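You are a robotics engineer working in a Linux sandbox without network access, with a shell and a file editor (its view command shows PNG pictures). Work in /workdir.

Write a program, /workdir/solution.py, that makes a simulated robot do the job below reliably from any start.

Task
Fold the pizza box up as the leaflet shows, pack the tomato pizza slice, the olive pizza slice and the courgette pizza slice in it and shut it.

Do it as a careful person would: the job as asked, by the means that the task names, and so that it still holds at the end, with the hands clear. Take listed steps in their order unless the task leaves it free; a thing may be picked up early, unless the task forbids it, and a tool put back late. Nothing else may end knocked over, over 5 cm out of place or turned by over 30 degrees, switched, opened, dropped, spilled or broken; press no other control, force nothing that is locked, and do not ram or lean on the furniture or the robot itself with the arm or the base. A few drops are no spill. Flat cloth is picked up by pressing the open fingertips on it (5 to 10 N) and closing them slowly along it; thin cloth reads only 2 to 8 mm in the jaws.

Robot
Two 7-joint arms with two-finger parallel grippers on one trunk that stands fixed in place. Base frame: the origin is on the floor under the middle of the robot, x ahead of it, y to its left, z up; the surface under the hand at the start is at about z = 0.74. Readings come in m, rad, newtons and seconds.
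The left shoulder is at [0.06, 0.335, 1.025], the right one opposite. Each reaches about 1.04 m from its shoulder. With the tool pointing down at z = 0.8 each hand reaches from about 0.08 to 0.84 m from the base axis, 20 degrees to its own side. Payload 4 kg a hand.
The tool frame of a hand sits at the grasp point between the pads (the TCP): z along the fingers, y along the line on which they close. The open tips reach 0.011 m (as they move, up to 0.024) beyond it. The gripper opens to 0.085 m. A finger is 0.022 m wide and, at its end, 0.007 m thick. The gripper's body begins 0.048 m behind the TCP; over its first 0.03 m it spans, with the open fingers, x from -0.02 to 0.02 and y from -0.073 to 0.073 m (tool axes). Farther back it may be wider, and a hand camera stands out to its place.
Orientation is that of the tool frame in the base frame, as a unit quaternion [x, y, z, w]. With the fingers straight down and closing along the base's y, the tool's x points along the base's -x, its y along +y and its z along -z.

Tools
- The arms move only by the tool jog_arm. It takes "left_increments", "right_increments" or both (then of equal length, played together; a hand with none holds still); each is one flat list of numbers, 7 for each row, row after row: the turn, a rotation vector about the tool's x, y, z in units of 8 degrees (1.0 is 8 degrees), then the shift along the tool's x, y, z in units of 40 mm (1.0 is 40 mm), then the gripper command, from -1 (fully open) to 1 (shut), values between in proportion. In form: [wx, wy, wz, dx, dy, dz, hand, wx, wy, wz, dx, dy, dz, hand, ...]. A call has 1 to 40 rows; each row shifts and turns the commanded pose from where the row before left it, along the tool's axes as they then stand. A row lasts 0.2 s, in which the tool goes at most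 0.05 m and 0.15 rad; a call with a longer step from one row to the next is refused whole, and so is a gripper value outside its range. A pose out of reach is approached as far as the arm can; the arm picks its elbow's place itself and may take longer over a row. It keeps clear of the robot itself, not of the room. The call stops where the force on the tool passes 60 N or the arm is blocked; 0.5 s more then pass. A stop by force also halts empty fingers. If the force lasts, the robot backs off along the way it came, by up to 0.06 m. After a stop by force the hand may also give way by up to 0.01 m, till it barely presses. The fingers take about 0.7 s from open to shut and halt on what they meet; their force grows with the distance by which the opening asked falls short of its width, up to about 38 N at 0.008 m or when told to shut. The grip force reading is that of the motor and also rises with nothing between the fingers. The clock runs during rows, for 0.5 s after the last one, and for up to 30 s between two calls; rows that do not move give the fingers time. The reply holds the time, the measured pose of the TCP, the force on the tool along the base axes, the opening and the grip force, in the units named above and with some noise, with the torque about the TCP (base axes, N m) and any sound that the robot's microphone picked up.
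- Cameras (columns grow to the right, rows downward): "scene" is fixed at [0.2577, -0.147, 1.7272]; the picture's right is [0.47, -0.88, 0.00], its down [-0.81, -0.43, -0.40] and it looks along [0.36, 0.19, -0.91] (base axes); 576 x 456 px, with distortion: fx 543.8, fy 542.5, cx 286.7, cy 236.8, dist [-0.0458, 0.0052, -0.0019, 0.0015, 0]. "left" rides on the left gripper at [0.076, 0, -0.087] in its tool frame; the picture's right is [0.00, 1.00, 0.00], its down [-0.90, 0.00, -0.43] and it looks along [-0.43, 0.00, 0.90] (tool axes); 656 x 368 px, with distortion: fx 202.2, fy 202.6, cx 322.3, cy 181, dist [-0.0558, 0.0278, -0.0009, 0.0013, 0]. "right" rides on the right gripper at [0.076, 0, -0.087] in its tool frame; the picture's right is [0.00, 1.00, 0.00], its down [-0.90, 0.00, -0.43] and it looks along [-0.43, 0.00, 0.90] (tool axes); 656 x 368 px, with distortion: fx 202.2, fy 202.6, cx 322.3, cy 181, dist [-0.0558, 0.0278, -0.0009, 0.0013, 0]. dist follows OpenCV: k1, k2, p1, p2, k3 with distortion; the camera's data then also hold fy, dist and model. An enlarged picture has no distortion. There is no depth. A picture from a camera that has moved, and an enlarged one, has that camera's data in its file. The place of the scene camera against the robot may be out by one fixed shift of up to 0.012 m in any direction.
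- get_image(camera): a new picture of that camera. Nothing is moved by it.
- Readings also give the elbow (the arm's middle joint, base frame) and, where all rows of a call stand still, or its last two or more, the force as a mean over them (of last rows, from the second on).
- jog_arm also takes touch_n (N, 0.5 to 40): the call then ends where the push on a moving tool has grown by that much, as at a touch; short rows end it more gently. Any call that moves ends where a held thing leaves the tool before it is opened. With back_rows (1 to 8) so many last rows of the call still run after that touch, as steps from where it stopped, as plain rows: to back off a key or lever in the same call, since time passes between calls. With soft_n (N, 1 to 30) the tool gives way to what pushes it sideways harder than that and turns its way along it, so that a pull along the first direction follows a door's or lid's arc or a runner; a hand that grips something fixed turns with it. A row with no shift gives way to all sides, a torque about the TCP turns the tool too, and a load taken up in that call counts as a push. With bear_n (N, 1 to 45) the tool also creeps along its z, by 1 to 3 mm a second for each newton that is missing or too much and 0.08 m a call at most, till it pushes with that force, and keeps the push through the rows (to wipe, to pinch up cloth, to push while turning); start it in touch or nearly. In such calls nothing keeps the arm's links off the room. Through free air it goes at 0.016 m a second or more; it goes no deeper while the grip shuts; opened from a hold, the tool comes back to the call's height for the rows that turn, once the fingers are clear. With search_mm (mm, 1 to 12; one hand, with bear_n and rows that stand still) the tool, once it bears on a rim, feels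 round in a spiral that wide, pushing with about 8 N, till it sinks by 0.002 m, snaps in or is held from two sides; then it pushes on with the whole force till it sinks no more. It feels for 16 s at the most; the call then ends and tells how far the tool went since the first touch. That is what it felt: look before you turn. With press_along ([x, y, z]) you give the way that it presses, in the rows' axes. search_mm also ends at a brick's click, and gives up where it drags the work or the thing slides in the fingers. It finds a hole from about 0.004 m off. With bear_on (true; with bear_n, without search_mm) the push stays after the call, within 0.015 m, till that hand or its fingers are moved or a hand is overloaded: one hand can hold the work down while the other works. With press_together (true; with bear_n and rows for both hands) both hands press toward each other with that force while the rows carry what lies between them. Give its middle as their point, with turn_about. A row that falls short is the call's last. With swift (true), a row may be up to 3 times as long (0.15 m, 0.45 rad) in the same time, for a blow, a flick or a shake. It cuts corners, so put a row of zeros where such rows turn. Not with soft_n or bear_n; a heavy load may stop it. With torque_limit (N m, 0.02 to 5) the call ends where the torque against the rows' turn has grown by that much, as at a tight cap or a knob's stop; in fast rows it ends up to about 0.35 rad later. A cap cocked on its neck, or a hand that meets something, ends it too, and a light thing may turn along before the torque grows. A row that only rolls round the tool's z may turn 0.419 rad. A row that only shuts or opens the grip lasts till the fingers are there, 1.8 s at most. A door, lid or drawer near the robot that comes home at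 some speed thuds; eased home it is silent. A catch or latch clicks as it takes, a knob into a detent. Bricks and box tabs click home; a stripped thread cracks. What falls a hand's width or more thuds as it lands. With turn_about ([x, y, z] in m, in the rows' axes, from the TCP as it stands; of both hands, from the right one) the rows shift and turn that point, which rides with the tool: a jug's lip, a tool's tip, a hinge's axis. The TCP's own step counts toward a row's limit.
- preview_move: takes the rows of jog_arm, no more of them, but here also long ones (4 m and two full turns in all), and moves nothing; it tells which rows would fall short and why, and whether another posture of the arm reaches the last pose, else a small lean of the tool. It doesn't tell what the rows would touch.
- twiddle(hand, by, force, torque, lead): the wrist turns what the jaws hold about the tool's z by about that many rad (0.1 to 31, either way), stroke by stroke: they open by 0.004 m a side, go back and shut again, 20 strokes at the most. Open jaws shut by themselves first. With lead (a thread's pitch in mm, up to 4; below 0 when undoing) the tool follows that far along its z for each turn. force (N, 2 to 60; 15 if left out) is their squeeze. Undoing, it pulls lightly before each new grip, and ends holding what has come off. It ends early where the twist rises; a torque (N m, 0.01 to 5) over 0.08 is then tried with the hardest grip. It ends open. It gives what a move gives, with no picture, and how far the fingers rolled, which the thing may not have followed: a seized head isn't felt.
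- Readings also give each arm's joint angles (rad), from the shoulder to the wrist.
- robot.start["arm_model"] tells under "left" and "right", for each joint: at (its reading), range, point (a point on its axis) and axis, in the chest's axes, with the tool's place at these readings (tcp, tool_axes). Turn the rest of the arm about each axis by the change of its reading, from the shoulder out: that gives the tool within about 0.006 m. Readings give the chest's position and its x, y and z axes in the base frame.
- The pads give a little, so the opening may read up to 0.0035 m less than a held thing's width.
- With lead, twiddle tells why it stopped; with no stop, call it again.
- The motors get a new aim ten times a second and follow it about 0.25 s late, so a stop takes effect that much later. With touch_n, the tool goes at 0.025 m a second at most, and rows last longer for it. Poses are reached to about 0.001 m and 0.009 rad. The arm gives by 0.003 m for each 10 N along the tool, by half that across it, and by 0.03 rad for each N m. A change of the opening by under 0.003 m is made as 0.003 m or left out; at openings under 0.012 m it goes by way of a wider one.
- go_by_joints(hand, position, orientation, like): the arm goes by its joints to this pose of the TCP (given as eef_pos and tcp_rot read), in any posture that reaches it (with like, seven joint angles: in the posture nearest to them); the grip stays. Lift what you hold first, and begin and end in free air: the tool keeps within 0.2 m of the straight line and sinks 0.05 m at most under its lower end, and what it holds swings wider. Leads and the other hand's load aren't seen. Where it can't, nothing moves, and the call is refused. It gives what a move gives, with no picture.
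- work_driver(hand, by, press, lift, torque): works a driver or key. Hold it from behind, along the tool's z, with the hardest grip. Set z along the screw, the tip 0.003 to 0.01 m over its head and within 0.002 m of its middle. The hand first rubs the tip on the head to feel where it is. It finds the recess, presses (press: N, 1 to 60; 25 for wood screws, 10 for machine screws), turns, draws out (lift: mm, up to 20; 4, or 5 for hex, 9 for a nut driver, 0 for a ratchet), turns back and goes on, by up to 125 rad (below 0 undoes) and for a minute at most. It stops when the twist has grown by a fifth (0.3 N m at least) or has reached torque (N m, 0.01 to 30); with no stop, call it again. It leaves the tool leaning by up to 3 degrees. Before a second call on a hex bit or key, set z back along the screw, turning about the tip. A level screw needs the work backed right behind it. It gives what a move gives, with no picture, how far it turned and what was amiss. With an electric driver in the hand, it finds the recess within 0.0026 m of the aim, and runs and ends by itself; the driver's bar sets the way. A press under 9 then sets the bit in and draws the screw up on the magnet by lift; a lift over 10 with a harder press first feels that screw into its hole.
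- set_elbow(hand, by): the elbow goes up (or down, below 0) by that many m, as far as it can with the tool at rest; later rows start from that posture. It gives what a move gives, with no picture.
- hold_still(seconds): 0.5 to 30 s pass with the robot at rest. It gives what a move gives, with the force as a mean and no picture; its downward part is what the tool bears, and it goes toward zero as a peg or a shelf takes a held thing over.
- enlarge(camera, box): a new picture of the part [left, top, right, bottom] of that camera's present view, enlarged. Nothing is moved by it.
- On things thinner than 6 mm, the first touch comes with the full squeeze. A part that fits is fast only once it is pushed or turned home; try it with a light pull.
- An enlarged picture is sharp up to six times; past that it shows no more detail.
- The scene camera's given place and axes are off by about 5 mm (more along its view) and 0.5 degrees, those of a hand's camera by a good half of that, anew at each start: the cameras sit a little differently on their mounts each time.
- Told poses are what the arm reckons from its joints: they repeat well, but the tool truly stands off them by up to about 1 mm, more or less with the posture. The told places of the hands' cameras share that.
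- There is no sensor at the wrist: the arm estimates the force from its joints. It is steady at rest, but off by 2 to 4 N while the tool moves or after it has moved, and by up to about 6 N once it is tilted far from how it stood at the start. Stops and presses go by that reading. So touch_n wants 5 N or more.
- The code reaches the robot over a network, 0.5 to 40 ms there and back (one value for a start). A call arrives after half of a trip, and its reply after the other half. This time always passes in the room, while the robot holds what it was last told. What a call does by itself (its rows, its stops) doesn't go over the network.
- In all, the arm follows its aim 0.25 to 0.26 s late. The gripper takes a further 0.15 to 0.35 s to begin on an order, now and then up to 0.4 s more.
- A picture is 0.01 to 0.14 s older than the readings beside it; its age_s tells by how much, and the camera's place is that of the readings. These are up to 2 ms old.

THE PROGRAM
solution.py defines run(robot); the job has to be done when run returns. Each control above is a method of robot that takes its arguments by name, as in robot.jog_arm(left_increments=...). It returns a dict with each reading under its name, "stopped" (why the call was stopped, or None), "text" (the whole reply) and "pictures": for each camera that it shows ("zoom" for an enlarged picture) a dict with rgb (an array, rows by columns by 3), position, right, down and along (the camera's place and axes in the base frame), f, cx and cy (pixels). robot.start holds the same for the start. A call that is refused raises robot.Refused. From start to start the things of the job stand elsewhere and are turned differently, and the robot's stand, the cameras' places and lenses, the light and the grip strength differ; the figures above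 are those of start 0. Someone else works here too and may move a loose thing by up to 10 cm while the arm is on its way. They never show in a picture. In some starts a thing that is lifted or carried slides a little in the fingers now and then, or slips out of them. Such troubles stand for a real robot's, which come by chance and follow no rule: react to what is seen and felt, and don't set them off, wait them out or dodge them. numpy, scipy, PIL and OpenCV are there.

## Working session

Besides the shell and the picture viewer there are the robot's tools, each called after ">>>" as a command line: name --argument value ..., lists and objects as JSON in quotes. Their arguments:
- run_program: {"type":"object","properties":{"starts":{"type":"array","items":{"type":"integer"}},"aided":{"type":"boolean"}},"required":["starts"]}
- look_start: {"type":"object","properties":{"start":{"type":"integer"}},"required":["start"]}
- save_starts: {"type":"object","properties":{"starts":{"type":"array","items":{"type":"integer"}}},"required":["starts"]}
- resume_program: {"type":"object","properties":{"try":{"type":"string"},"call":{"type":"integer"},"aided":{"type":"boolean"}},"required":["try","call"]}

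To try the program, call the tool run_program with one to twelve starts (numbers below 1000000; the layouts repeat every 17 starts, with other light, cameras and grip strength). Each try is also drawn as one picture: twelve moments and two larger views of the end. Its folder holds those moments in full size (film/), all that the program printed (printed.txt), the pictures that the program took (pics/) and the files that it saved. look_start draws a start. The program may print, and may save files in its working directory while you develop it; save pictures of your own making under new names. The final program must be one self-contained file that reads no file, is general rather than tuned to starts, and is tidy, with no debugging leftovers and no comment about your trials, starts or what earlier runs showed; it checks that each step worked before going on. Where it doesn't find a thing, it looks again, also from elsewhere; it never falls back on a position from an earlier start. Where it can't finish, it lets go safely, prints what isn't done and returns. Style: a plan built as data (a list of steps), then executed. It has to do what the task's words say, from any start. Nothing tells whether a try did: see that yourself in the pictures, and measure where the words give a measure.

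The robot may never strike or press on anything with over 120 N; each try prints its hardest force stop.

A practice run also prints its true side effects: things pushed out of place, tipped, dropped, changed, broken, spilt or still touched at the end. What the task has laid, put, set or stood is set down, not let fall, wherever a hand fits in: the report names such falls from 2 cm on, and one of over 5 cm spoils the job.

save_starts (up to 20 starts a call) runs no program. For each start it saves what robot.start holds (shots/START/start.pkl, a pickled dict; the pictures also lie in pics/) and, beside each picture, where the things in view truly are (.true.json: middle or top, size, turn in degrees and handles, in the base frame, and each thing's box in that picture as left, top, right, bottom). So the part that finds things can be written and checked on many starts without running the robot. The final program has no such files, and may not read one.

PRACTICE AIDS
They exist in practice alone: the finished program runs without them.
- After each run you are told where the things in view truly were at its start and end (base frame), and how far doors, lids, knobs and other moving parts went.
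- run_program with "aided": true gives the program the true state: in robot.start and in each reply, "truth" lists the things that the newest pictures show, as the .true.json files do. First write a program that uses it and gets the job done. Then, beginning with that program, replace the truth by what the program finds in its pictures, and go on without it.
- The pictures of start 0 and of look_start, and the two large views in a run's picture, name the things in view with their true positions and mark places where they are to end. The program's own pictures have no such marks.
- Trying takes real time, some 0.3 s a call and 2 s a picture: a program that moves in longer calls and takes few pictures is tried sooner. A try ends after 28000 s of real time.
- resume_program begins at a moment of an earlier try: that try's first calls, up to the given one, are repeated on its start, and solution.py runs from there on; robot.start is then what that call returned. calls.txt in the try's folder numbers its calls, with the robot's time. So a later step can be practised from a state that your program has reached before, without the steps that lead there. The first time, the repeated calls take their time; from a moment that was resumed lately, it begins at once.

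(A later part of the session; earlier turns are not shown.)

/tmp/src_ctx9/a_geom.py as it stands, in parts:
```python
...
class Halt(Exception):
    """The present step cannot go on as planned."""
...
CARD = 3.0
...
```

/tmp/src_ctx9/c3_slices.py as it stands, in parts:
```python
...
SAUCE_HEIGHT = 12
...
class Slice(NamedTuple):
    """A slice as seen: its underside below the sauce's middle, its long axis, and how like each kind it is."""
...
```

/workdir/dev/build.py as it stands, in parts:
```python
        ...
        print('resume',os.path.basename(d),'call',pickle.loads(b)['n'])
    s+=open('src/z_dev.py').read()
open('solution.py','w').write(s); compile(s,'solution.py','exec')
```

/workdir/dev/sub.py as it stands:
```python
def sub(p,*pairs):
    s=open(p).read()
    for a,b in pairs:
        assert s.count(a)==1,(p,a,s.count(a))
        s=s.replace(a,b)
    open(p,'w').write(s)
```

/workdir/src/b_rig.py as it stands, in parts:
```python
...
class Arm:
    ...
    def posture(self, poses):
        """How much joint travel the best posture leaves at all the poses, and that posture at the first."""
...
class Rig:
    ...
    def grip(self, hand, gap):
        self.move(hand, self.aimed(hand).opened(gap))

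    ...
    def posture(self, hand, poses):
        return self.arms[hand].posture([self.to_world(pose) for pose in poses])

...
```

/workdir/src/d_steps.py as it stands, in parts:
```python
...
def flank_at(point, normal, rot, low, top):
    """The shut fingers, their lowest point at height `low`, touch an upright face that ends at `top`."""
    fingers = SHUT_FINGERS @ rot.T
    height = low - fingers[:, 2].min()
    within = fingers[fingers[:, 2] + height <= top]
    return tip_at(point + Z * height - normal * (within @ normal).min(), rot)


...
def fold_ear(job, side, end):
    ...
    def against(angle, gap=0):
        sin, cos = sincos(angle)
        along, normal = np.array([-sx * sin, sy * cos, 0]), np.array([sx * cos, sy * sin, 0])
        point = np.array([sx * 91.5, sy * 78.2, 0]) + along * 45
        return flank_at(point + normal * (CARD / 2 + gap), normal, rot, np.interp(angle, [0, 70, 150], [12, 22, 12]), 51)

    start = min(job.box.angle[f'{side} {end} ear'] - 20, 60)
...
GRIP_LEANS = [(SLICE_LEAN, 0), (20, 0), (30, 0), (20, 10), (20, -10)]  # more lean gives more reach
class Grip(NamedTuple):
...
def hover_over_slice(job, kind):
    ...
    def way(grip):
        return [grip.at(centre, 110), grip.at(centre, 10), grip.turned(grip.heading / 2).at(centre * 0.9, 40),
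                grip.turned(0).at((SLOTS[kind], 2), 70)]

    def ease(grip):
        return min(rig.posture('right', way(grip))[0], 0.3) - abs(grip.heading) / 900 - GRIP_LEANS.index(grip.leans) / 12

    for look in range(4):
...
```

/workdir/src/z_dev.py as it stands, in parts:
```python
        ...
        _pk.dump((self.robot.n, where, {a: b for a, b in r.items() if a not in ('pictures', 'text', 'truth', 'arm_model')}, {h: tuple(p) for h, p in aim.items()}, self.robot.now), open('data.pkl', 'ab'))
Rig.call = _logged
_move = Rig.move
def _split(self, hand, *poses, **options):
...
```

```bash
cd /workdir; cat src/c2_fit.py src/c3_slices.py; python3 dev/build.py final; awk 'length>120{print FILENAME": "FNR": "length}' src/[a-d]*.py; python3 -m pyflakes solution.py 2>&1 | head; wc solution.py
```

```text
# ---------------------------------------------------------------- fitting the box to pictures

def borders(outline):
    """The first and last points of a convex outline's sides, and the direction out of each."""
    first = np.array(outline, float)
    last = np.roll(first, -1, 0)
    out = (last - first) @ [[0, 1], [-1, 0]] / np.linalg.norm(last - first, axis=1, keepdims=True)
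    return first, last, out * np.sign(((first - first.mean(0)) * out).sum(1, keepdims=True))


BORDERS = [borders(panel.outline) for panel in PANELS.values()]
RIM = np.array([(index, *first + (last - first) * part, CARD / 2, *out, 0)
                for index, sides in enumerate(BORDERS) for first, last, out in zip(*sides)
                for part in arc(0, 1, 5 / np.linalg.norm(last - first))[1:-1]])
RIM = RIM[(RIM[:, 2] > -187.9) | (np.abs(np.abs(RIM[:, 1]) - 50.5) > 20)]  # the tabs are left out
RIM_PANEL, RIM_POINT, RIM_OUT = RIM[:, 0].astype(int), RIM[:, 1:4], RIM[:, 4:]


def unit(vectors):
    return vectors / (np.linalg.norm(vectors, axis=-1, keepdims=True) + 1e-9)


def placed(frames, panels, points):
    """Where points of the flat blank are, each on the panel with a given index."""
    rots, shifts = frames
    return np.einsum('nij,nj->ni', rots[panels], points) + shifts[panels]


def first_hit(frames, position, rays):
    """The index of the panel that each ray meets first, or -1, and at which multiple of the ray."""
    panel, nearest = np.full(len(rays), -1), np.full(len(rays), np.inf)
    for index, (rot, shift, (first, _, out)) in enumerate(zip(*frames, BORDERS)):
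        start, way = (position - shift) @ rot, rays @ rot
        reach = (CARD / 2 - start[2]) / (way[:, 2] + 1e-9)
        spots = start[:2] + reach[:, None] * way[:, :2]
        hit = (reach > 0) & (reach < nearest) & (spots @ out.T < (first * out).sum(1) + 0.8).all(1)
        panel[hit], nearest[hit] = index, reach[hit]
    return panel, nearest


class Edges:
    """The edges that a view should show of a box, and where they are found in the picture."""

    def __init__(self, box, view, reach):
        """Searches across each edge, about `reach` mm either way."""
        frames, position = box.frames(), view.camera()[0]
        points = placed(frames, RIM_PANEL, RIM_POINT)
        rots = frames[0][RIM_PANEL]
        out, normal, rays = np.einsum('nij,nj->ni', rots, RIM_OUT), rots[:, :, 2], points - position
        across = unit(np.cross(rays, np.cross(normal, out)))
        across *= np.sign((across * out).sum(1, keepdims=True))
        face = np.sign((across * normal).sum(1, keepdims=True)) * CARD / 2  # the face whose rim is outermost
        pixels = view.project(points + face * normal)
        step = view.project(points + face * normal + across) - pixels
        scale = np.linalg.norm(step, axis=1)

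        _, depth = first_hit(frames, position, rays)
        behind, farther = (first_hit(frames, position, rays + aside * across)[0] for aside in (2, 4.5))
        behind = np.where(farther < 0, behind, farther)
        outline = behind < 0
        level = (frames[0][behind, :, 2] * normal).sum(1) > 0.95
        wanted = outline | (~level & (reach < 5))  # from far off, only outlines can be told apart
        keep = np.flatnonzero((depth > 0.985) & wanted & view.sample(pixels[None])[1][0])
        self.view, self.panels, self.outline = view, RIM_PANEL[keep], outline[keep]
        self.points, self.scale = (RIM_POINT + face * Z)[keep], scale[keep]
        self.pixels, self.normals = pixels[keep], unit(step[keep])
        self.offsets = self.strength = np.zeros(0)
        if len(keep):
            self.search(reach * self.scale + 1.5)
        self.trust = self.strength / ((0.6 + 0.4 * self.scale) * np.where(self.outline, 1, 2.5)) ** 2 / 8

    def search(self, reach):
        """Outlines show as a step from card to table in hue, and the other edges as a step in brightness."""
        places = np.arange(-2 * int(reach.max()) - 7, 2 * int(reach.max()) + 8) / 2
        colours, clear = self.view.sample(self.pixels[:, None] + places[:, None] * self.normals[:, None])
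        red, green = (cv2.GaussianBlur(colours[..., channel], (7, 1), 1.2) for channel in (0, 1))
        light = green[:, np.abs(places) <= 3].mean(1, keepdims=True) + 10
        warmth = (red - np.exp(self.view.bare) * green) / CARD_WARMTH
        steps = np.where(self.outline[:, None], warmth[:, :-6] - warmth[:, 6:],
                         3 * np.abs(green[:, :-6] - green[:, 6:])) / light * (clear[:, :-6] & clear[:, 6:])
        peaks = (steps[:, 1:-1] > steps[:, :-2]) & (steps[:, 1:-1] >= steps[:, 2:])
        places = places[4:-4]
        merit = np.clip(steps[:, 1:-1] * 3.3 - 0.6, 0, 1) * peaks * np.clip(1 - (places / reach[:, None]) ** 2, 0, 1)
        self.offsets, self.strength = places[merit.argmax(1)], merit.max(1)

    def misses(self, frames):
        """By how many pixels the box's edges miss those that were found."""
        moved = self.view.project(placed(frames, self.panels, self.points)) - self.pixels
        return (moved * self.normals).sum(1) - self.offsets


def refine(box, views, spreads, reaches=(18, 9, 4, 3, 2.5), mounts=()):
    """The box moved and bent to fit the edges in the views.

    `spreads` tells how far the angle of each panel in it may be off. Any cameras' `mounts` are fitted too, in place.
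    """
    names, count = list(spreads), 3 + len(spreads)
    prior = np.diag(np.r_[6, 6, 2, list(spreads.values()), [2.5, 2.5, 3.5, 1.5, 1.5, 1.5] * len(mounts)] ** -2.0)
    change = np.zeros(len(prior))

    def changed(by):
        for mount, value in zip(mounts, by[count:].reshape(-1, 6)):
            mount[:] = value
        return box.varied(by[:2], by[2], {name: box.angle[name] + part for name, part in zip(names, by[3:])})

    def misses(by):
        frames = changed(by).frames()
        return np.concatenate([edges.misses(frames) for edges in found])

    for reach in reaches:
        found = [Edges(changed(change), view, reach) for view in views]
        miss = misses(change)
        slope = np.array([misses(change + 0.1 * way) - miss for way in np.eye(len(change))]).T / 0.1
        limit = np.concatenate([0.5 + edges.scale * reach / 4 for edges in found])
        trust = np.concatenate([edges.trust for edges in found])
        step = np.zeros(len(change))
        for _ in range(6):
            weighted = slope.T * trust / (1 + ((miss + slope @ step) / limit) ** 2)
            step = -np.linalg.solve(weighted @ slope + prior, weighted @ miss + prior @ change)
        change += step
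    return changed(change)


def support(box, views):
    """For each panel, how many points of its edges the views should show, and how many they do show."""
    expected, seen = np.zeros((2, len(PANELS)))
    for view in views:
        edges = Edges(box, view, 2.5)
        weight = np.where(edges.outline, 1, 0.5)
        expected += np.bincount(edges.panels, weight, len(PANELS))
        seen += np.bincount(edges.panels, weight * edges.strength, len(PANELS))
    return expected, seen


def share_seen(box, views, name=None):
    """The share of the box's edges in view, or of one panel's, that the views bear out."""
    expected, seen = (counts[list(PANELS).index(name)] if name else counts.sum() for counts in support(box, views))
    return (seen + 3.5) / (expected + 5)


def merit(box, views):
    expected, seen = support(box, views)
    return seen.sum() - 0.6 * expected.sum()


def search_about(box, views, rings=((45, 6), (90, 12))):
    """The best fit from starts at the box's last place and on rings round it, each a radius and a count."""
    starts = [box.varied(radius * np.array(sincos(way))) for radius, ways in ((0, 1), *rings)
              for way in np.arange(ways) * 360 / ways]
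    return max((refine(start, views, {}, (30, 24, 16, 9, 4)) for start in starts), key=lambda fit: merit(fit, views))


def scan_angles(box, views, bends):
    """Tries the bent panels at all angles, the first two together and then each by itself.

    A panel stays as it was unless the views speak for another angle.
    """
    def best(options):
        other = max((box.varied(angles=angles) for angles in options), key=lambda option: merit(option, views))
        return other if merit(other, views) > merit(box, views) + 4 else box

    names = list(bends)
    if len(names) > 1 and PANELS[names[1]].parent == names[0] and 'side' not in names[0]:
        box = best({names[0]: first, names[1]: second} for first in range(0, 97, 6) for second in range(0, 97, 8))
    for name in names * min(len(names), 2):
        low, high = -72 if 'ear' in name else 0, 140 if bends[name] > 0 else 8
        box = best({name: angle} for angle in range(low, high, 4))
    return box
# ---------------------------------------------------------------- finding the slices

SAUCE_HALF = np.array([44.0, 20.5])
SAUCE_HEIGHT = 12
BOARD_HEIGHT = 12
# Places of the toppings, along and across a slice, from the middle of its sauce.
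DISCS = [(-31, 6), (-1, -5), (28, -3)]
CHEESE = [(-19, 0), (-14, 2), (14, 3)]
OLIVES = [(-30, 10), (-15.5, -10), (-1, 9.5), (13.5, -2.5), (28, 0)]


class Slice(NamedTuple):
    """A slice as seen: its underside below the sauce's middle, its long axis, and how like each kind it is."""
    centre: np.ndarray
    yaw: float
    likeness: dict


def level_grid(centre, yaw, half, cell):
    """Points on a level rectangle, and their offsets along and across it."""
    along, across = (int(size / cell) for size in half)
    offsets = cell * np.dstack(np.mgrid[-along:along + 1, -across:across + 1])
    return centre + offsets @ turn(Z, yaw).T[:2], offsets


def redness(colours):
    """High on tomato sauce, even where it glares, and much the same on card, wood and table."""
    red, green, blue = np.moveaxis(np.log(colours + 12), -1, 0)
    return red + blue - 2 * green


def match_sauce(view, centre, half, cell, yaws):
    """How well the sauce's red rectangle fits at each point round a centre, at which yaw, and the points."""
    points, _ = level_grid(centre, 0, (half, half), cell)
    colours, clear = view.sample(view.project(points))
    plain = np.median(redness(view.rgb[view.rgb[..., 1] > DARK][::15]))
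    sauce = np.clip((redness(colours) - plain - 0.09) / 0.18, 0, 1) * (clear & (colours[..., 0] > DARK))
    _, offsets = level_grid(0, 0, (58, 58), cell)
    scores = []
    for yaw in yaws:
        outside = (np.abs(offsets @ turn(Z, yaw)[:2, :2]) - SAUCE_HALF).max(2)
        inner = np.clip(-outside / cell, 0, 1) * np.where(outside > -6, 1, 0.1)
        outer = np.clip(outside / cell, 0, 1) * (outside < 7)
        kernel = inner / inner.sum() - outer / outer.sum()
        scores.append(cv2.filter2D(np.float32(sauce), -1, kernel, borderType=cv2.BORDER_CONSTANT))
    return np.max(scores, 0), np.asarray(yaws)[np.argmax(scores, 0)], points


def floor_under(view, box, sauce, yaw):
    """The height of what a slice lies on: the box's base, the board or the table."""
    if over_base(box.from_world(sauce)):
        return CARD
    points, offsets = level_grid(sauce - Z * SAUCE_HEIGHT, yaw, (40, 32), 2)
    colours, clear = view.sample(view.project(points))
    beside = view.cardness(colours)[(np.abs(offsets[..., 1]) > 26) & clear]
    return BOARD_HEIGHT if (beside > 0.6).sum() >= 0.4 * len(beside) else 0


def examine(view, box, sauce, yaw):
    """The slice whose sauce was roughly found at a point."""
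    position, top = view.camera()[0], TABLE + floor_under(view, box, sauce, yaw) + SAUCE_HEIGHT
    sauce = position + (sauce - position) * (position[2] - top) / (position[2] - sauce[2])
    scores, yaws, points = match_sauce(view, sauce, 66, 1, yaw + arc(-7.5, 7.5, 1.5))
    best = np.unravel_index(scores.argmax(), scores.shape)
    sauce, yaw = points[best], yaws[best]

    def round_about(places, radius, way):
        """The logarithm of the mean colour on circles round some places on the slice."""
        offsets = np.array(places)[:, None] + radius * np.array(sincos(np.arange(0, 360, 30))).T
        return np.log(view.sample(view.project(sauce + offsets @ turn(Z, way).T[:2]))[0].mean((0, 1)))

    ways = (yaw, yaw + 180)
    olive = max(round_about(OLIVES, 8, way)[0] - round_about(OLIVES, 3.5, way)[0] for way in ways)
    orange = min((round_about(DISCS, 4, way) - round_about(CHEESE, 2, way)) @ (1, -1, 0) for way in ways)
    return Slice(sauce - Z * SAUCE_HEIGHT, yaw, {'tomato': orange - olive, 'olive': olive, 'courgette': -orange - olive})


def find_slices(view, box):
    position, axes = view.camera()
    centre = np.r_[(position + axes[:, 2] * 60)[:2], TABLE + 20]
    scores, yaws, points = match_sauce(view, centre, 380, 2.5, range(0, 180, 6))
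    slices = []
    while scores.max() > 0.35 and len(slices) < 3:
        best = np.unravel_index(scores.argmax(), scores.shape)
        piece = examine(view, box, points[best], yaws[best])
        if all(np.linalg.norm(piece.centre - other.centre) > 25 for other in slices):
            slices.append(piece)
        scores[(np.abs((points - points[best]) @ turn(Z, yaws[best]))[..., :2] < (80, 41)).all(2)] = 0
    return slices


def toppings(view, hand, drop, half):
    """The pattern on a level strip that runs along the top of a slice in the hand, or so far below it."""
    yaw = np.degrees(np.arctan2(hand.rot[1, 1], hand.rot[0, 1])) + 90
    points, _ = level_grid(hand.tip + Z * (8 - drop), yaw, half, 1)
    shade = np.log(view.sample(view.project(points))[0][..., 1])
    return cv2.GaussianBlur(shade, (0, 0), 1) - cv2.GaussianBlur(shade, (0, 0), 6)
src/c3_slices.py: 75: 121
src/d_steps.py: 235: 121
src/d_steps.py: 459: 121
python3.13: No module named pyflakes
 1818 10143 81833 solution.py
```

```bash
cd /workdir; cat > /tmp/p2.py <<'E'
exec(open('dev/sub.py').read())
sub('src/c3_slices.py',
("""    return Slice(sauce - Z * SAUCE_HEIGHT, yaw, {'tomato': orange - olive, 'olive': olive, 'courgette': -orange - olive})
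""","""    likeness = {'tomato': orange - olive, 'olive': olive, 'courgette': -orange - olive}
    return Slice(sauce - Z * SAUCE_HEIGHT, yaw, likeness)
"""))
sub('src/d_steps.py',
("""        return flank_at(point + normal * (CARD / 2 + gap), normal, rot, np.interp(angle, [0, 70, 150], [12, 22, 12]), 51)
""","""        height = np.interp(angle, [0, 70, 150], [12, 22, 12])
        return flank_at(point + normal * (CARD / 2 + gap), normal, rot, height, 51)
"""),
("""        return min(rig.posture('right', way(grip))[0], 0.3) - abs(grip.heading) / 900 - GRIP_LEANS.index(grip.leans) / 12
""","""        travel, _ = rig.posture('right', way(grip))
        return min(travel, 0.3) - abs(grip.heading) / 900 - GRIP_LEANS.index(grip.leans) / 12
"""))
sub('dev/build.py',
("    s+=open('src/z_dev.py').read()\n","    s+=f\"HALT_AT=[{o.get('halt','')}]\\n\"+open('src/z_dev.py').read()\n    if 'extra' in o: s+=open(o['extra']).read()\n"))
sub('src/z_dev.py',
("Rig.call = _logged\n","    if HALT_AT and self.robot.n >= HALT_AT[0]:\n        HALT_AT.pop(0); raise Halt('INJECTED')\nRig.call = _logged\n"))
E
python3 /tmp/p2.py; python3 dev/mock.py 3; python3 dev/build.py watch
```

```text
   54 (10, 0) 0.2s   48 (10, 0) 0.2s   48 (10, 0) 0.2s3 245 calls 
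```

>>> run_program --starts '[2018,2019,2020,2021,2022,2023,2024,2025,2026,2027,2028,2029]'

```text
start 2018: the program ran to its end; ended at 742 s after 378 calls; force stops 0; side effects: none; picture: runs/070_start2018/film.png
truly, at the start (base frame, m): pizza box middle [0.636, 0.193, 0.741], turned 19.0 degrees; tomato pizza slice middle [0.658, -0.135, 0.762], turned -179.0 degrees; pizza box inside top [0.635, 0.195, 0.743], turned 19.0 degrees; olive pizza slice middle [0.656, -0.213, 0.762], turned 175.0 degrees; courgette pizza slice middle [0.653, -0.291, 0.762], turned 175.0 degrees; pizza box left side middle [0.525, 0.155, 0.741], turned to 0.0 degrees (shut 90.0, open 0.0); pizza box left back ear middle [0.49, 0.256, 0.741], turned to 0.0 degrees (shut 90.0, open 0.0); pizza box back wall middle [0.601, 0.295, 0.741], turned to -0.0 degrees (shut 90.0, open 0.0); pizza box left front ear middle [0.56, 0.053, 0.741], turned to -0.0 degrees (shut 90.0, open 0.0); pizza box left lid wing middle [0.465, 0.359, 0.741], turned to 0.0 degrees (shut 90.0, open 0.0); pizza box front wall middle [0.671, 0.092, 0.741], turned to -0.0 degrees (shut 90.0, open 0.0); pizza box lid middle [0.567, 0.391, 0.741], turned to 0.0 degrees (shut 90.0, open 0.0); pizza box wall top middle [0.68, 0.065, 0.741], turned to -0.0 degrees (shut 90.0, open 0.0); pizza board middle [0.656, -0.213, 0.746], turned 178.0 degrees; pizza box right side middle [0.746, 0.232, 0.741], turned to 0.0 degrees (shut 90.0, open 0.0); pizza box inner wall middle [0.69, 0.038, 0.741], turned to -0.0 degrees (shut 90.0, open 0.0)
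truly, at the end (base frame, m): pizza box wall top middle [0.564, 0.071, 0.792], turned to 92.2 degrees (shut 90.0, open 0.0); pizza box back wall middle [0.56, 0.232, 0.767], turned to 87.5 degrees (shut 90.0, open 0.0); pizza box lid middle [0.562, 0.157, 0.792], turned to 92.7 degrees (shut 90.0, open 0.0); pizza box front wall middle [0.564, 0.068, 0.767], turned to 89.5 degrees (shut 90.0, open 0.0); pizza box inner wall middle [0.564, 0.075, 0.767], turned to 87.0 degrees (shut 90.0, open 0.0); pizza box lid flap middle [0.564, 0.079, 0.771], turned to 87.0 degrees (shut 90.0, open 0.0); pizza box left lid wing middle [0.477, 0.151, 0.773], turned to 93.9 degrees (shut 90.0, open 0.0); pizza box right lid wing middle [0.648, 0.156, 0.773], turned to 93.8 degrees (shut 90.0, open 0.0); pizza box right side middle [0.653, 0.152, 0.767], turned to 91.2 degrees (shut 90.0, open 0.0); pizza box left side middle [0.471, 0.147, 0.767], turned to 89.9 degrees (shut 90.0, open 0.0); pizza board middle [0.656, -0.213, 0.746], turned 178.0 degrees; box leaflet middle [0.927, 0.072, 0.873], turned -82.0 degrees
truly, parts that move: pizza box left side turns from 90 (shut) to 0 (open) degrees: 0 at the start, 0 to 159 on the way, 89.9 at the end; pizza box left back ear turns from 90 (shut) to 0 (open) degrees: 0 at the start, -72.3 to 171.5 on the way, 89.5 at the end; pizza box back wall turns from 90 (shut) to 0 (open) degrees: -0 at the start, -0.1 to 90.5 on the way, 87.5 at the end; pizza box left front ear turns from 90 (shut) to 0 (open) degrees: -0 at the start, -72.3 to 168 on the way, 89.6 at the end; pizza box left lid wing turns from 90 (shut) to 0 (open) degrees: 0 at the start, 0 to 159 on the way, 93.9 at the end; pizza box front wall turns from 90 (shut)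 to 0 (open) degrees: -0 at the start, -0 to 90.7 on the way, 89.5 at the end; pizza box lid turns from 90 (shut) to 0 (open) degrees: 0 at the start, 0 to 92.7 on the way, 92.7 at the end; pizza box wall top turns from 90 (shut) to 0 (open) degrees: -0 at the start, -0 to 94.1 on the way, 92.2 at the end

start 2019: the program ran to its end; ended at 704 s after 358 calls; force stops 0; side effects: none; picture: runs/070_start2019/film.png
truly, at the start (base frame, m): pizza box middle [0.511, 0.176, 0.741], turned 13.0 degrees; tomato pizza slice middle [0.655, -0.15, 0.762], turned 139.0 degrees; pizza box inside top [0.511, 0.177, 0.743], turned 13.0 degrees; olive pizza slice middle [0.601, -0.206, 0.762], turned 133.0 degrees; courgette pizza slice middle [0.547, -0.263, 0.762], turned 133.0 degrees; pizza box back wall middle [0.487, 0.28, 0.741], turned to -0.0 degrees (shut 90.0, open 0.0); pizza box left side middle [0.397, 0.149, 0.741], turned to 0.0 degrees (shut 90.0, open 0.0); pizza box right side middle [0.625, 0.202, 0.741], turned to 0.0 degrees (shut 90.0, open 0.0); pizza box left back ear middle [0.373, 0.253, 0.741], turned to 0.0 degrees (shut 90.0, open 0.0); pizza box right back ear middle [0.601, 0.306, 0.741], turned to 0.0 degrees (shut 90.0, open 0.0); pizza box front wall middle [0.535, 0.071, 0.741], turned to -0.0 degrees (shut 90.0, open 0.0); pizza board middle [0.601, -0.206, 0.746], turned 136.0 degrees; pizza box lid middle [0.463, 0.379, 0.741], turned to 0.0 degrees (shut 90.0, open 0.0); pizza box wall top middle [0.542, 0.043, 0.741], turned to -0.0 degrees (shut 90.0, open 0.0); pizza box left front ear middle [0.422, 0.044, 0.741], turned to -0.0 degrees (shut 90.0, open 0.0); pizza box right front ear middle [0.649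, 0.098, 0.741], turned to -0.0 degrees (shut 90.0, open 0.0)
truly, at the end (base frame, m): pizza box wall top middle [0.518, 0.089, 0.792], turned to 92.1 degrees (shut 90.0, open 0.0); pizza box back wall middle [0.518, 0.25, 0.767], turned to 87.6 degrees (shut 90.0, open 0.0); pizza box lid middle [0.518, 0.175, 0.792], turned to 93.0 degrees (shut 90.0, open 0.0); pizza box front wall middle [0.518, 0.086, 0.767], turned to 89.5 degrees (shut 90.0, open 0.0); pizza box inner wall middle [0.518, 0.093, 0.767], turned to 87.1 degrees (shut 90.0, open 0.0); pizza box lid flap middle [0.518, 0.097, 0.77], turned to 86.7 degrees (shut 90.0, open 0.0); pizza box right lid wing middle [0.604, 0.172, 0.772], turned to 92.2 degrees (shut 90.0, open 0.0); pizza box left lid wing middle [0.432, 0.171, 0.772], turned to 92.6 degrees (shut 90.0, open 0.0); pizza box right side middle [0.609, 0.168, 0.767], turned to 90.8 degrees (shut 90.0, open 0.0); pizza box left side middle [0.427, 0.167, 0.767], turned to 90.1 degrees (shut 90.0, open 0.0); pizza board middle [0.601, -0.206, 0.746], turned 136.0 degrees; box leaflet middle [0.83, 0.184, 0.873], turned -100.0 degrees
truly, parts that move: pizza box back wall turns from 90 (shut) to 0 (open) degrees: -0 at the start, -0.2 to 90.5 on the way, 87.6 at the end; pizza box left side turns from 90 (shut) to 0 (open) degrees: 0 at the start, 0 to 158.6 on the way, 90.1 at the end; pizza box right side turns from 90 (shut) to 0 (open) degrees: 0 at the start, 0 to 157.7 on the way, 90.8 at the end; pizza box left back ear turns from 90 (shut) to 0 (open) degrees: 0 at the start, -71 to 171.2 on the way, 89.5 at the end; pizza box right back ear turns from 90 (shut) to 0 (open) degrees: 0 at the start, -68.3 to 171.9 on the way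, 89.5 at the end; pizza box front wall turns from 90 (shut) to 0 (open) degrees: -0 at the start, -0 to 90.7 on the way, 89.5 at the end; pizza box lid turns from 90 (shut) to 0 (open) degrees: 0 at the start, 0 to 93 on the way, 93 at the end; pizza box wall top turns from 90 (shut) to 0 (open) degrees: -0 at the start, -0 to 93.9 on the way, 92.1 at the end

start 2020: the program ran to its end; ended at 718 s after 372 calls; force stops 0; side effects: none; picture: runs/070_start2020/film.png
truly, at the start (base frame, m): pizza box middle [0.599, 0.178, 0.741], turned 3.0 degrees; tomato pizza slice middle [0.504, -0.094, 0.762], turned -93.0 degrees; pizza box inside top [0.599, 0.18, 0.743], turned 3.0 degrees; olive pizza slice middle [0.582, -0.102, 0.762], turned -99.0 degrees; courgette pizza slice middle [0.659, -0.11, 0.762], turned -99.0 degrees; pizza board middle [0.582, -0.102, 0.746], turned -96.0 degrees; pizza box left back ear middle [0.475, 0.277, 0.741], turned to 0.0 degrees (shut 90.0, open 0.0); pizza box left side middle [0.482, 0.171, 0.741], turned to 0.0 degrees (shut 90.0, open 0.0); pizza box back wall middle [0.592, 0.285, 0.741], turned to -0.0 degrees (shut 90.0, open 0.0); pizza box left lid wing middle [0.479, 0.384, 0.741], turned to 0.0 degrees (shut 90.0, open 0.0); pizza box lid middle [0.586, 0.387, 0.741], turned to 0.0 degrees (shut 90.0, open 0.0); pizza box inner wall middle [0.609, 0.014, 0.741], turned to -0.0 degrees (shut 90.0, open 0.0); pizza box left front ear middle [0.488, 0.063, 0.741], turned to -0.0 degrees (shut 90.0, open 0.0); pizza box wall top middle [0.607, 0.042, 0.741], turned to -0.0 degrees (shut 90.0, open 0.0); pizza box front wall middle [0.605, 0.071, 0.741], turned to -0.0 degrees (shut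 90.0, open 0.0); pizza box right back ear middle [0.709, 0.291, 0.741], turned to 0.0 degrees (shut 90.0, open 0.0)
truly, at the end (base frame, m): pizza box wall top middle [0.518, 0.079, 0.792], turned to 92.2 degrees (shut 90.0, open 0.0); pizza box back wall middle [0.516, 0.24, 0.767], turned to 87.5 degrees (shut 90.0, open 0.0); pizza box lid middle [0.517, 0.165, 0.793], turned to 92.4 degrees (shut 90.0, open 0.0); pizza box front wall middle [0.518, 0.076, 0.767], turned to 89.5 degrees (shut 90.0, open 0.0); pizza box lid flap middle [0.518, 0.087, 0.772], turned to 87.3 degrees (shut 90.0, open 0.0); pizza box inner wall middle [0.518, 0.083, 0.767], turned to 87.0 degrees (shut 90.0, open 0.0); pizza board middle [0.582, -0.102, 0.746], turned -96.0 degrees; pizza box right lid wing middle [0.603, 0.162, 0.773], turned to 93.0 degrees (shut 90.0, open 0.0); pizza box left lid wing middle [0.431, 0.16, 0.773], turned to 93.6 degrees (shut 90.0, open 0.0); pizza box right side middle [0.608, 0.159, 0.767], turned to 91.0 degrees (shut 90.0, open 0.0); pizza box left side middle [0.425, 0.156, 0.767], turned to 90.0 degrees (shut 90.0, open 0.0); box leaflet middle [0.852, 0.285, 0.873], turned -92.0 degrees
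truly, parts that move: pizza box left back ear turns from 90 (shut) to 0 (open) degrees: 0 at the start, -73.5 to 170.8 on the way, 89.5 at the end; pizza box left side turns from 90 (shut) to 0 (open) degrees: 0 at the start, 0 to 159.3 on the way, 90 at the end; pizza box back wall turns from 90 (shut) to 0 (open) degrees: -0 at the start, -0.2 to 90.5 on the way, 87.5 at the end; pizza box left lid wing turns from 90 (shut) to 0 (open) degrees: 0 at the start, 0 to 159 on the way, 93.6 at the end; pizza box lid turns from 90 (shut) to 0 (open) degrees: 0 at the start, 0 to 92.4 on the way, 92.4 at the end; pizza box inner wall turns from 90 (shut) to 0 (open) degrees: -0 at the start, -0 to 135.7 on the way, 87 at the end; pizza box left front ear turns from 90 (shut) to 0 (open) degrees: -0 at the start, -73.5 to 168.3 on the way, 89.6 at the end; pizza box wall top turns from 90 (shut) to 0 (open) degrees: -0 at the start, -0 to 94 on the way, 92.2 at the end

start 2021: the program ran to its end; ended at 725 s after 370 calls; force stops 0; side effects: none; picture: runs/070_start2021/film.png
truly, at the start (base frame, m): pizza box middle [0.567, 0.169, 0.741], turned 19.0 degrees; tomato pizza slice middle [0.562, -0.281, 0.762], turned 1.0 degrees; pizza box inside top [0.567, 0.17, 0.743], turned 19.0 degrees; olive pizza slice middle [0.564, -0.203, 0.762], turned -5.0 degrees; courgette pizza slice middle [0.567, -0.126, 0.762], turned -5.0 degrees; pizza board middle [0.564, -0.203, 0.746], turned -2.0 degrees; pizza box back wall middle [0.532, 0.27, 0.741], turned to -0.0 degrees (shut 90.0, open 0.0); pizza box left side middle [0.456, 0.13, 0.741], turned to 0.0 degrees (shut 90.0, open 0.0); pizza box left back ear middle [0.422, 0.231, 0.741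], turned to 0.0 degrees (shut 90.0, open 0.0); pizza box front wall middle [0.602, 0.067, 0.741], turned to -0.0 degrees (shut 90.0, open 0.0); pizza box left front ear middle [0.492, 0.029, 0.741], turned to -0.0 degrees (shut 90.0, open 0.0); pizza box lid middle [0.499, 0.366, 0.741], turned to 0.0 degrees (shut 90.0, open 0.0); pizza box right side middle [0.678, 0.207, 0.741], turned to 0.0 degrees (shut 90.0, open 0.0); pizza box right back ear middle [0.643, 0.308, 0.741], turned to 0.0 degrees (shut 90.0, open 0.0); pizza box left lid wing middle [0.397, 0.335, 0.741], turned to 0.0 degrees (shut 90.0, open 0.0); pizza box wall top middle [0.612, 0.04, 0.741], turned to -0.0 degrees (shut 90.0, open 0.0)
truly, at the end (base frame, m): pizza box middle [0.536, 0.15, 0.741], turned 1.0 degrees; pizza box wall top middle [0.538, 0.071, 0.792], turned to 93.2 degrees (shut 90.0, open 0.0); pizza box back wall middle [0.534, 0.232, 0.767], turned to 87.5 degrees (shut 90.0, open 0.0); pizza box lid middle [0.536, 0.157, 0.792], turned to 92.8 degrees (shut 90.0, open 0.0); pizza box front wall middle [0.538, 0.068, 0.767], turned to 89.5 degrees (shut 90.0, open 0.0); pizza box inner wall middle [0.538, 0.075, 0.767], turned to 86.0 degrees (shut 90.0, open 0.0); pizza box lid flap middle [0.537, 0.079, 0.77], turned to 86.9 degrees (shut 90.0, open 0.0); pizza box left lid wing middle [0.45, 0.152, 0.772], turned to 92.8 degrees (shut 90.0, open 0.0); pizza box right lid wing middle [0.622, 0.156, 0.772], turned to 93.1 degrees (shut 90.0, open 0.0); pizza box left side middle [0.444, 0.147, 0.767], turned to 89.6 degrees (shut 90.0, open 0.0); pizza box right side middle [0.627, 0.152, 0.767], turned to 91.0 degrees (shut 90.0, open 0.0); pizza board middle [0.564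, -0.203, 0.746], turned -2.0 degrees; box leaflet middle [0.844, 0.175, 0.873], turned -89.0 degrees
truly, parts that move: pizza box back wall turns from 90 (shut) to 0 (open) degrees: -0 at the start, -0.3 to 90.5 on the way, 87.5 at the end; pizza box left side turns from 90 (shut) to 0 (open) degrees: 0 at the start, 0 to 157.6 on the way, 89.6 at the end; pizza box left back ear turns from 90 (shut) to 0 (open) degrees: 0 at the start, -68 to 171.9 on the way, 89.4 at the end; pizza box front wall turns from 90 (shut) to 0 (open) degrees: -0 at the start, -0 to 90.7 on the way, 89.5 at the end; pizza box left front ear turns from 90 (shut) to 0 (open) degrees: -0 at the start, -68.1 to 168.5 on the way, 89.6 at the end; pizza box lid turns from 90 (shut) to 0 (open) degrees: 0 at the start, 0 to 92.8 on the way, 92.8 at the end; pizza box right side turns from 90 (shut) to 0 (open) degrees: 0 at the start, 0 to 158.1 on the way, 91 at the end; pizza box right back ear turns from 90 (shut) to 0 (open) degrees: 0 at the start, -69.4 to 171.7 on the way, 89.5 at the end

start 2022: the program ran to its end; ended at 746 s after 378 calls; force stops 0; side effects: none; picture: runs/070_start2022/film.png
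truly, at the start (base frame, m): pizza box middle [0.633, 0.184, 0.741], turned 6.0 degrees; tomato pizza slice middle [0.664, -0.223, 0.762], turned 5.0 degrees; pizza box inside top [0.633, 0.186, 0.743], turned 6.0 degrees; olive pizza slice middle [0.662, -0.145, 0.762], turned -1.0 degrees; courgette pizza slice middle [0.66, -0.067, 0.762], turned -2.0 degrees; pizza box left back ear middle [0.507, 0.279, 0.741], turned to 0.0 degrees (shut 90.0, open 0.0); pizza board middle [0.662, -0.145, 0.746], turned 2.0 degrees; pizza box left side middle [0.517, 0.173, 0.741], turned to 0.0 degrees (shut 90.0, open 0.0); pizza box back wall middle [0.623, 0.291, 0.741], turned to -0.0 degrees (shut 90.0, open 0.0); pizza box left lid wing middle [0.506, 0.385, 0.741], turned to 0.0 degrees (shut 90.0, open 0.0); pizza box lid middle [0.613, 0.393, 0.741], turned to 0.0 degrees (shut 90.0, open 0.0); pizza box inner wall middle [0.649, 0.02, 0.741], turned to -0.0 degrees (shut 90.0, open 0.0); pizza box left front ear middle [0.527, 0.066, 0.741], turned to -0.0 degrees (shut 90.0, open 0.0); pizza box wall top middle [0.647, 0.049, 0.741], turned to -0.0 degrees (shut 90.0, open 0.0); pizza box right back ear middle [0.739, 0.302, 0.741], turned to 0.0 degrees (shut 90.0, open 0.0); pizza box front wall middle [0.644, 0.077, 0.741], turned to -0.0 degrees (shut 90.0, open 0.0)
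truly, at the end (base frame, m): pizza box middle [0.562, 0.158, 0.741], turned 0.0 degrees; pizza box wall top middle [0.562, 0.079, 0.792], turned to 92.7 degrees (shut 90.0, open 0.0); pizza box back wall middle [0.562, 0.24, 0.767], turned to 87.5 degrees (shut 90.0, open 0.0); pizza box lid middle [0.562, 0.165, 0.793], turned to 92.2 degrees (shut 90.0, open 0.0); pizza box front wall middle [0.562, 0.076, 0.767], turned to 89.5 degrees (shut 90.0, open 0.0); pizza box lid flap middle [0.562, 0.087, 0.772], turned to 87.5 degrees (shut 90.0, open 0.0); pizza box inner wall middle [0.562, 0.083, 0.767], turned to 86.5 degrees (shut 90.0, open 0.0); pizza box right lid wing middle [0.649, 0.162, 0.773], turned to 90.8 degrees (shut 90.0, open 0.0); pizza box left lid wing middle [0.476, 0.161, 0.773], turned to 92.7 degrees (shut 90.0, open 0.0); pizza box right side middle [0.653, 0.158, 0.767], turned to 90.5 degrees (shut 90.0, open 0.0); pizza box left side middle [0.47, 0.157, 0.767], turned to 89.6 degrees (shut 90.0, open 0.0); pizza board middle [0.662, -0.145, 0.746], turned 2.0 degrees; box leaflet middle [0.943, 0.205, 0.873], turned -76.0 degrees
truly, parts that move: pizza box left back ear turns from 90 (shut) to 0 (open) degrees: 0 at the start, -70.9 to 171 on the way, 89.4 at the end; pizza box left side turns from 90 (shut) to 0 (open) degrees: 0 at the start, 0 to 158.5 on the way, 89.6 at the end; pizza box back wall turns from 90 (shut) to 0 (open) degrees: -0 at the start, -0.1 to 90.5 on the way, 87.5 at the end; pizza box left lid wing turns from 90 (shut) to 0 (open) degrees: 0 at the start, 0 to 157.3 on the way, 92.7 at the end; pizza box lid turns from 90 (shut) to 0 (open) degrees: 0 at the start, 0 to 92.2 on the way, 92.2 at the end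; pizza box inner wall turns from 90 (shut) to 0 (open) degrees: -0 at the start, -0 to 136.1 on the way, 86.5 at the end; pizza box left front ear turns from 90 (shut) to 0 (open) degrees: -0 at the start, -70.9 to 167.5 on the way, 89.6 at the end; pizza box wall top turns from 90 (shut) to 0 (open) degrees: -0 at the start, -0 to 95 on the way, 92.7 at the end

start 2023: the program ran to its end; ended at 742 s after 378 calls; force stops 0; side effects: none; picture: runs/070_start2023/film.png
truly, at the start (base frame, m): pizza box middle [0.581, 0.099, 0.741], turned -11.0 degrees; tomato pizza slice middle [0.662, -0.339, 0.762], turned -7.0 degrees; pizza box inside top [0.581, 0.101, 0.743], turned -11.0 degrees; olive pizza slice middle [0.676, -0.262, 0.762], turned -13.0 degrees; courgette pizza slice middle [0.69, -0.185, 0.762], turned -13.0 degrees; pizza box left side middle [0.466, 0.122, 0.741], turned to 0.0 degrees (shut 90.0, open 0.0); pizza box back wall middle [0.601, 0.205, 0.741], turned to -0.0 degrees (shut 90.0, open 0.0); pizza box left back ear middle [0.487, 0.227, 0.741], turned to 0.0 degrees (shut 90.0, open 0.0); pizza box front wall middle [0.56, -0.006, 0.741], turned to -0.0 degrees (shut 90.0, open 0.0); pizza box left front ear middle [0.445, 0.017, 0.741], turned to -0.0 degrees (shut 90.0, open 0.0); pizza box wall top middle [0.554, -0.034, 0.741], turned to -0.0 degrees (shut 90.0, open 0.0); pizza box right side middle [0.696, 0.077, 0.741], turned to 0.0 degrees (shut 90.0, open 0.0); pizza box inner wall middle [0.549, -0.062, 0.741], turned to -0.0 degrees (shut 90.0, open 0.0); pizza box right back ear middle [0.716, 0.181, 0.741], turned to 0.0 degrees (shut 90.0, open 0.0); pizza box lid middle [0.621, 0.305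, 0.741], turned to 0.0 degrees (shut 90.0, open 0.0); pizza box right front ear middle [0.674, -0.029, 0.741], turned to -0.0 degrees (shut 90.0, open 0.0)
truly, at the end (base frame, m): pizza box wall top middle [0.516, 0.056, 0.792], turned to 92.3 degrees (shut 90.0, open 0.0); pizza box back wall middle [0.514, 0.218, 0.767], turned to 87.5 degrees (shut 90.0, open 0.0); pizza box lid middle [0.515, 0.142, 0.792], turned to 92.7 degrees (shut 90.0, open 0.0); pizza box front wall middle [0.516, 0.053, 0.767], turned to 89.5 degrees (shut 90.0, open 0.0); pizza box inner wall middle [0.516, 0.06, 0.767], turned to 86.9 degrees (shut 90.0, open 0.0); pizza box lid flap middle [0.516, 0.065, 0.771], turned to 86.9 degrees (shut 90.0, open 0.0); pizza box right lid wing middle [0.601, 0.14, 0.772], turned to 93.4 degrees (shut 90.0, open 0.0); pizza box left lid wing middle [0.429, 0.138, 0.772], turned to 93.0 degrees (shut 90.0, open 0.0); pizza box right side middle [0.606, 0.136, 0.767], turned to 90.5 degrees (shut 90.0, open 0.0); pizza box left side middle [0.423, 0.134, 0.767], turned to 89.9 degrees (shut 90.0, open 0.0); pizza board middle [0.676, -0.262, 0.746], turned -10.0 degrees; box leaflet middle [0.873, 0.135, 0.873], turned -100.0 degrees
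truly, parts that move: pizza box left side turns from 90 (shut) to 0 (open) degrees: 0 at the start, 0 to 159.5 on the way, 89.9 at the end; pizza box back wall turns from 90 (shut) to 0 (open) degrees: -0 at the start, -0.2 to 90.5 on the way, 87.5 at the end; pizza box left back ear turns from 90 (shut) to 0 (open) degrees: 0 at the start, -74 to 171.9 on the way, 89.5 at the end; pizza box front wall turns from 90 (shut) to 0 (open) degrees: -0 at the start, -0 to 90.7 on the way, 89.5 at the end; pizza box left front ear turns from 90 (shut) to 0 (open) degrees: -0 at the start, -74.1 to 167.9 on the way, 89.6 at the end; pizza box wall top turns from 90 (shut) to 0 (open) degrees: -0 at the start, -0 to 93.8 on the way, 92.3 at the end; pizza box right side turns from 90 (shut) to 0 (open) degrees: 0 at the start, 0 to 157.9 on the way, 90.5 at the end; pizza box inner wall turns from 90 (shut) to 0 (open) degrees: -0 at the start, -0 to 136.5 on the way, 86.9 at the end

start 2024: the program ran to its end; ended at 790 s after 417 calls; force stops 0; side effects: none; picture: runs/070_start2024/film.png
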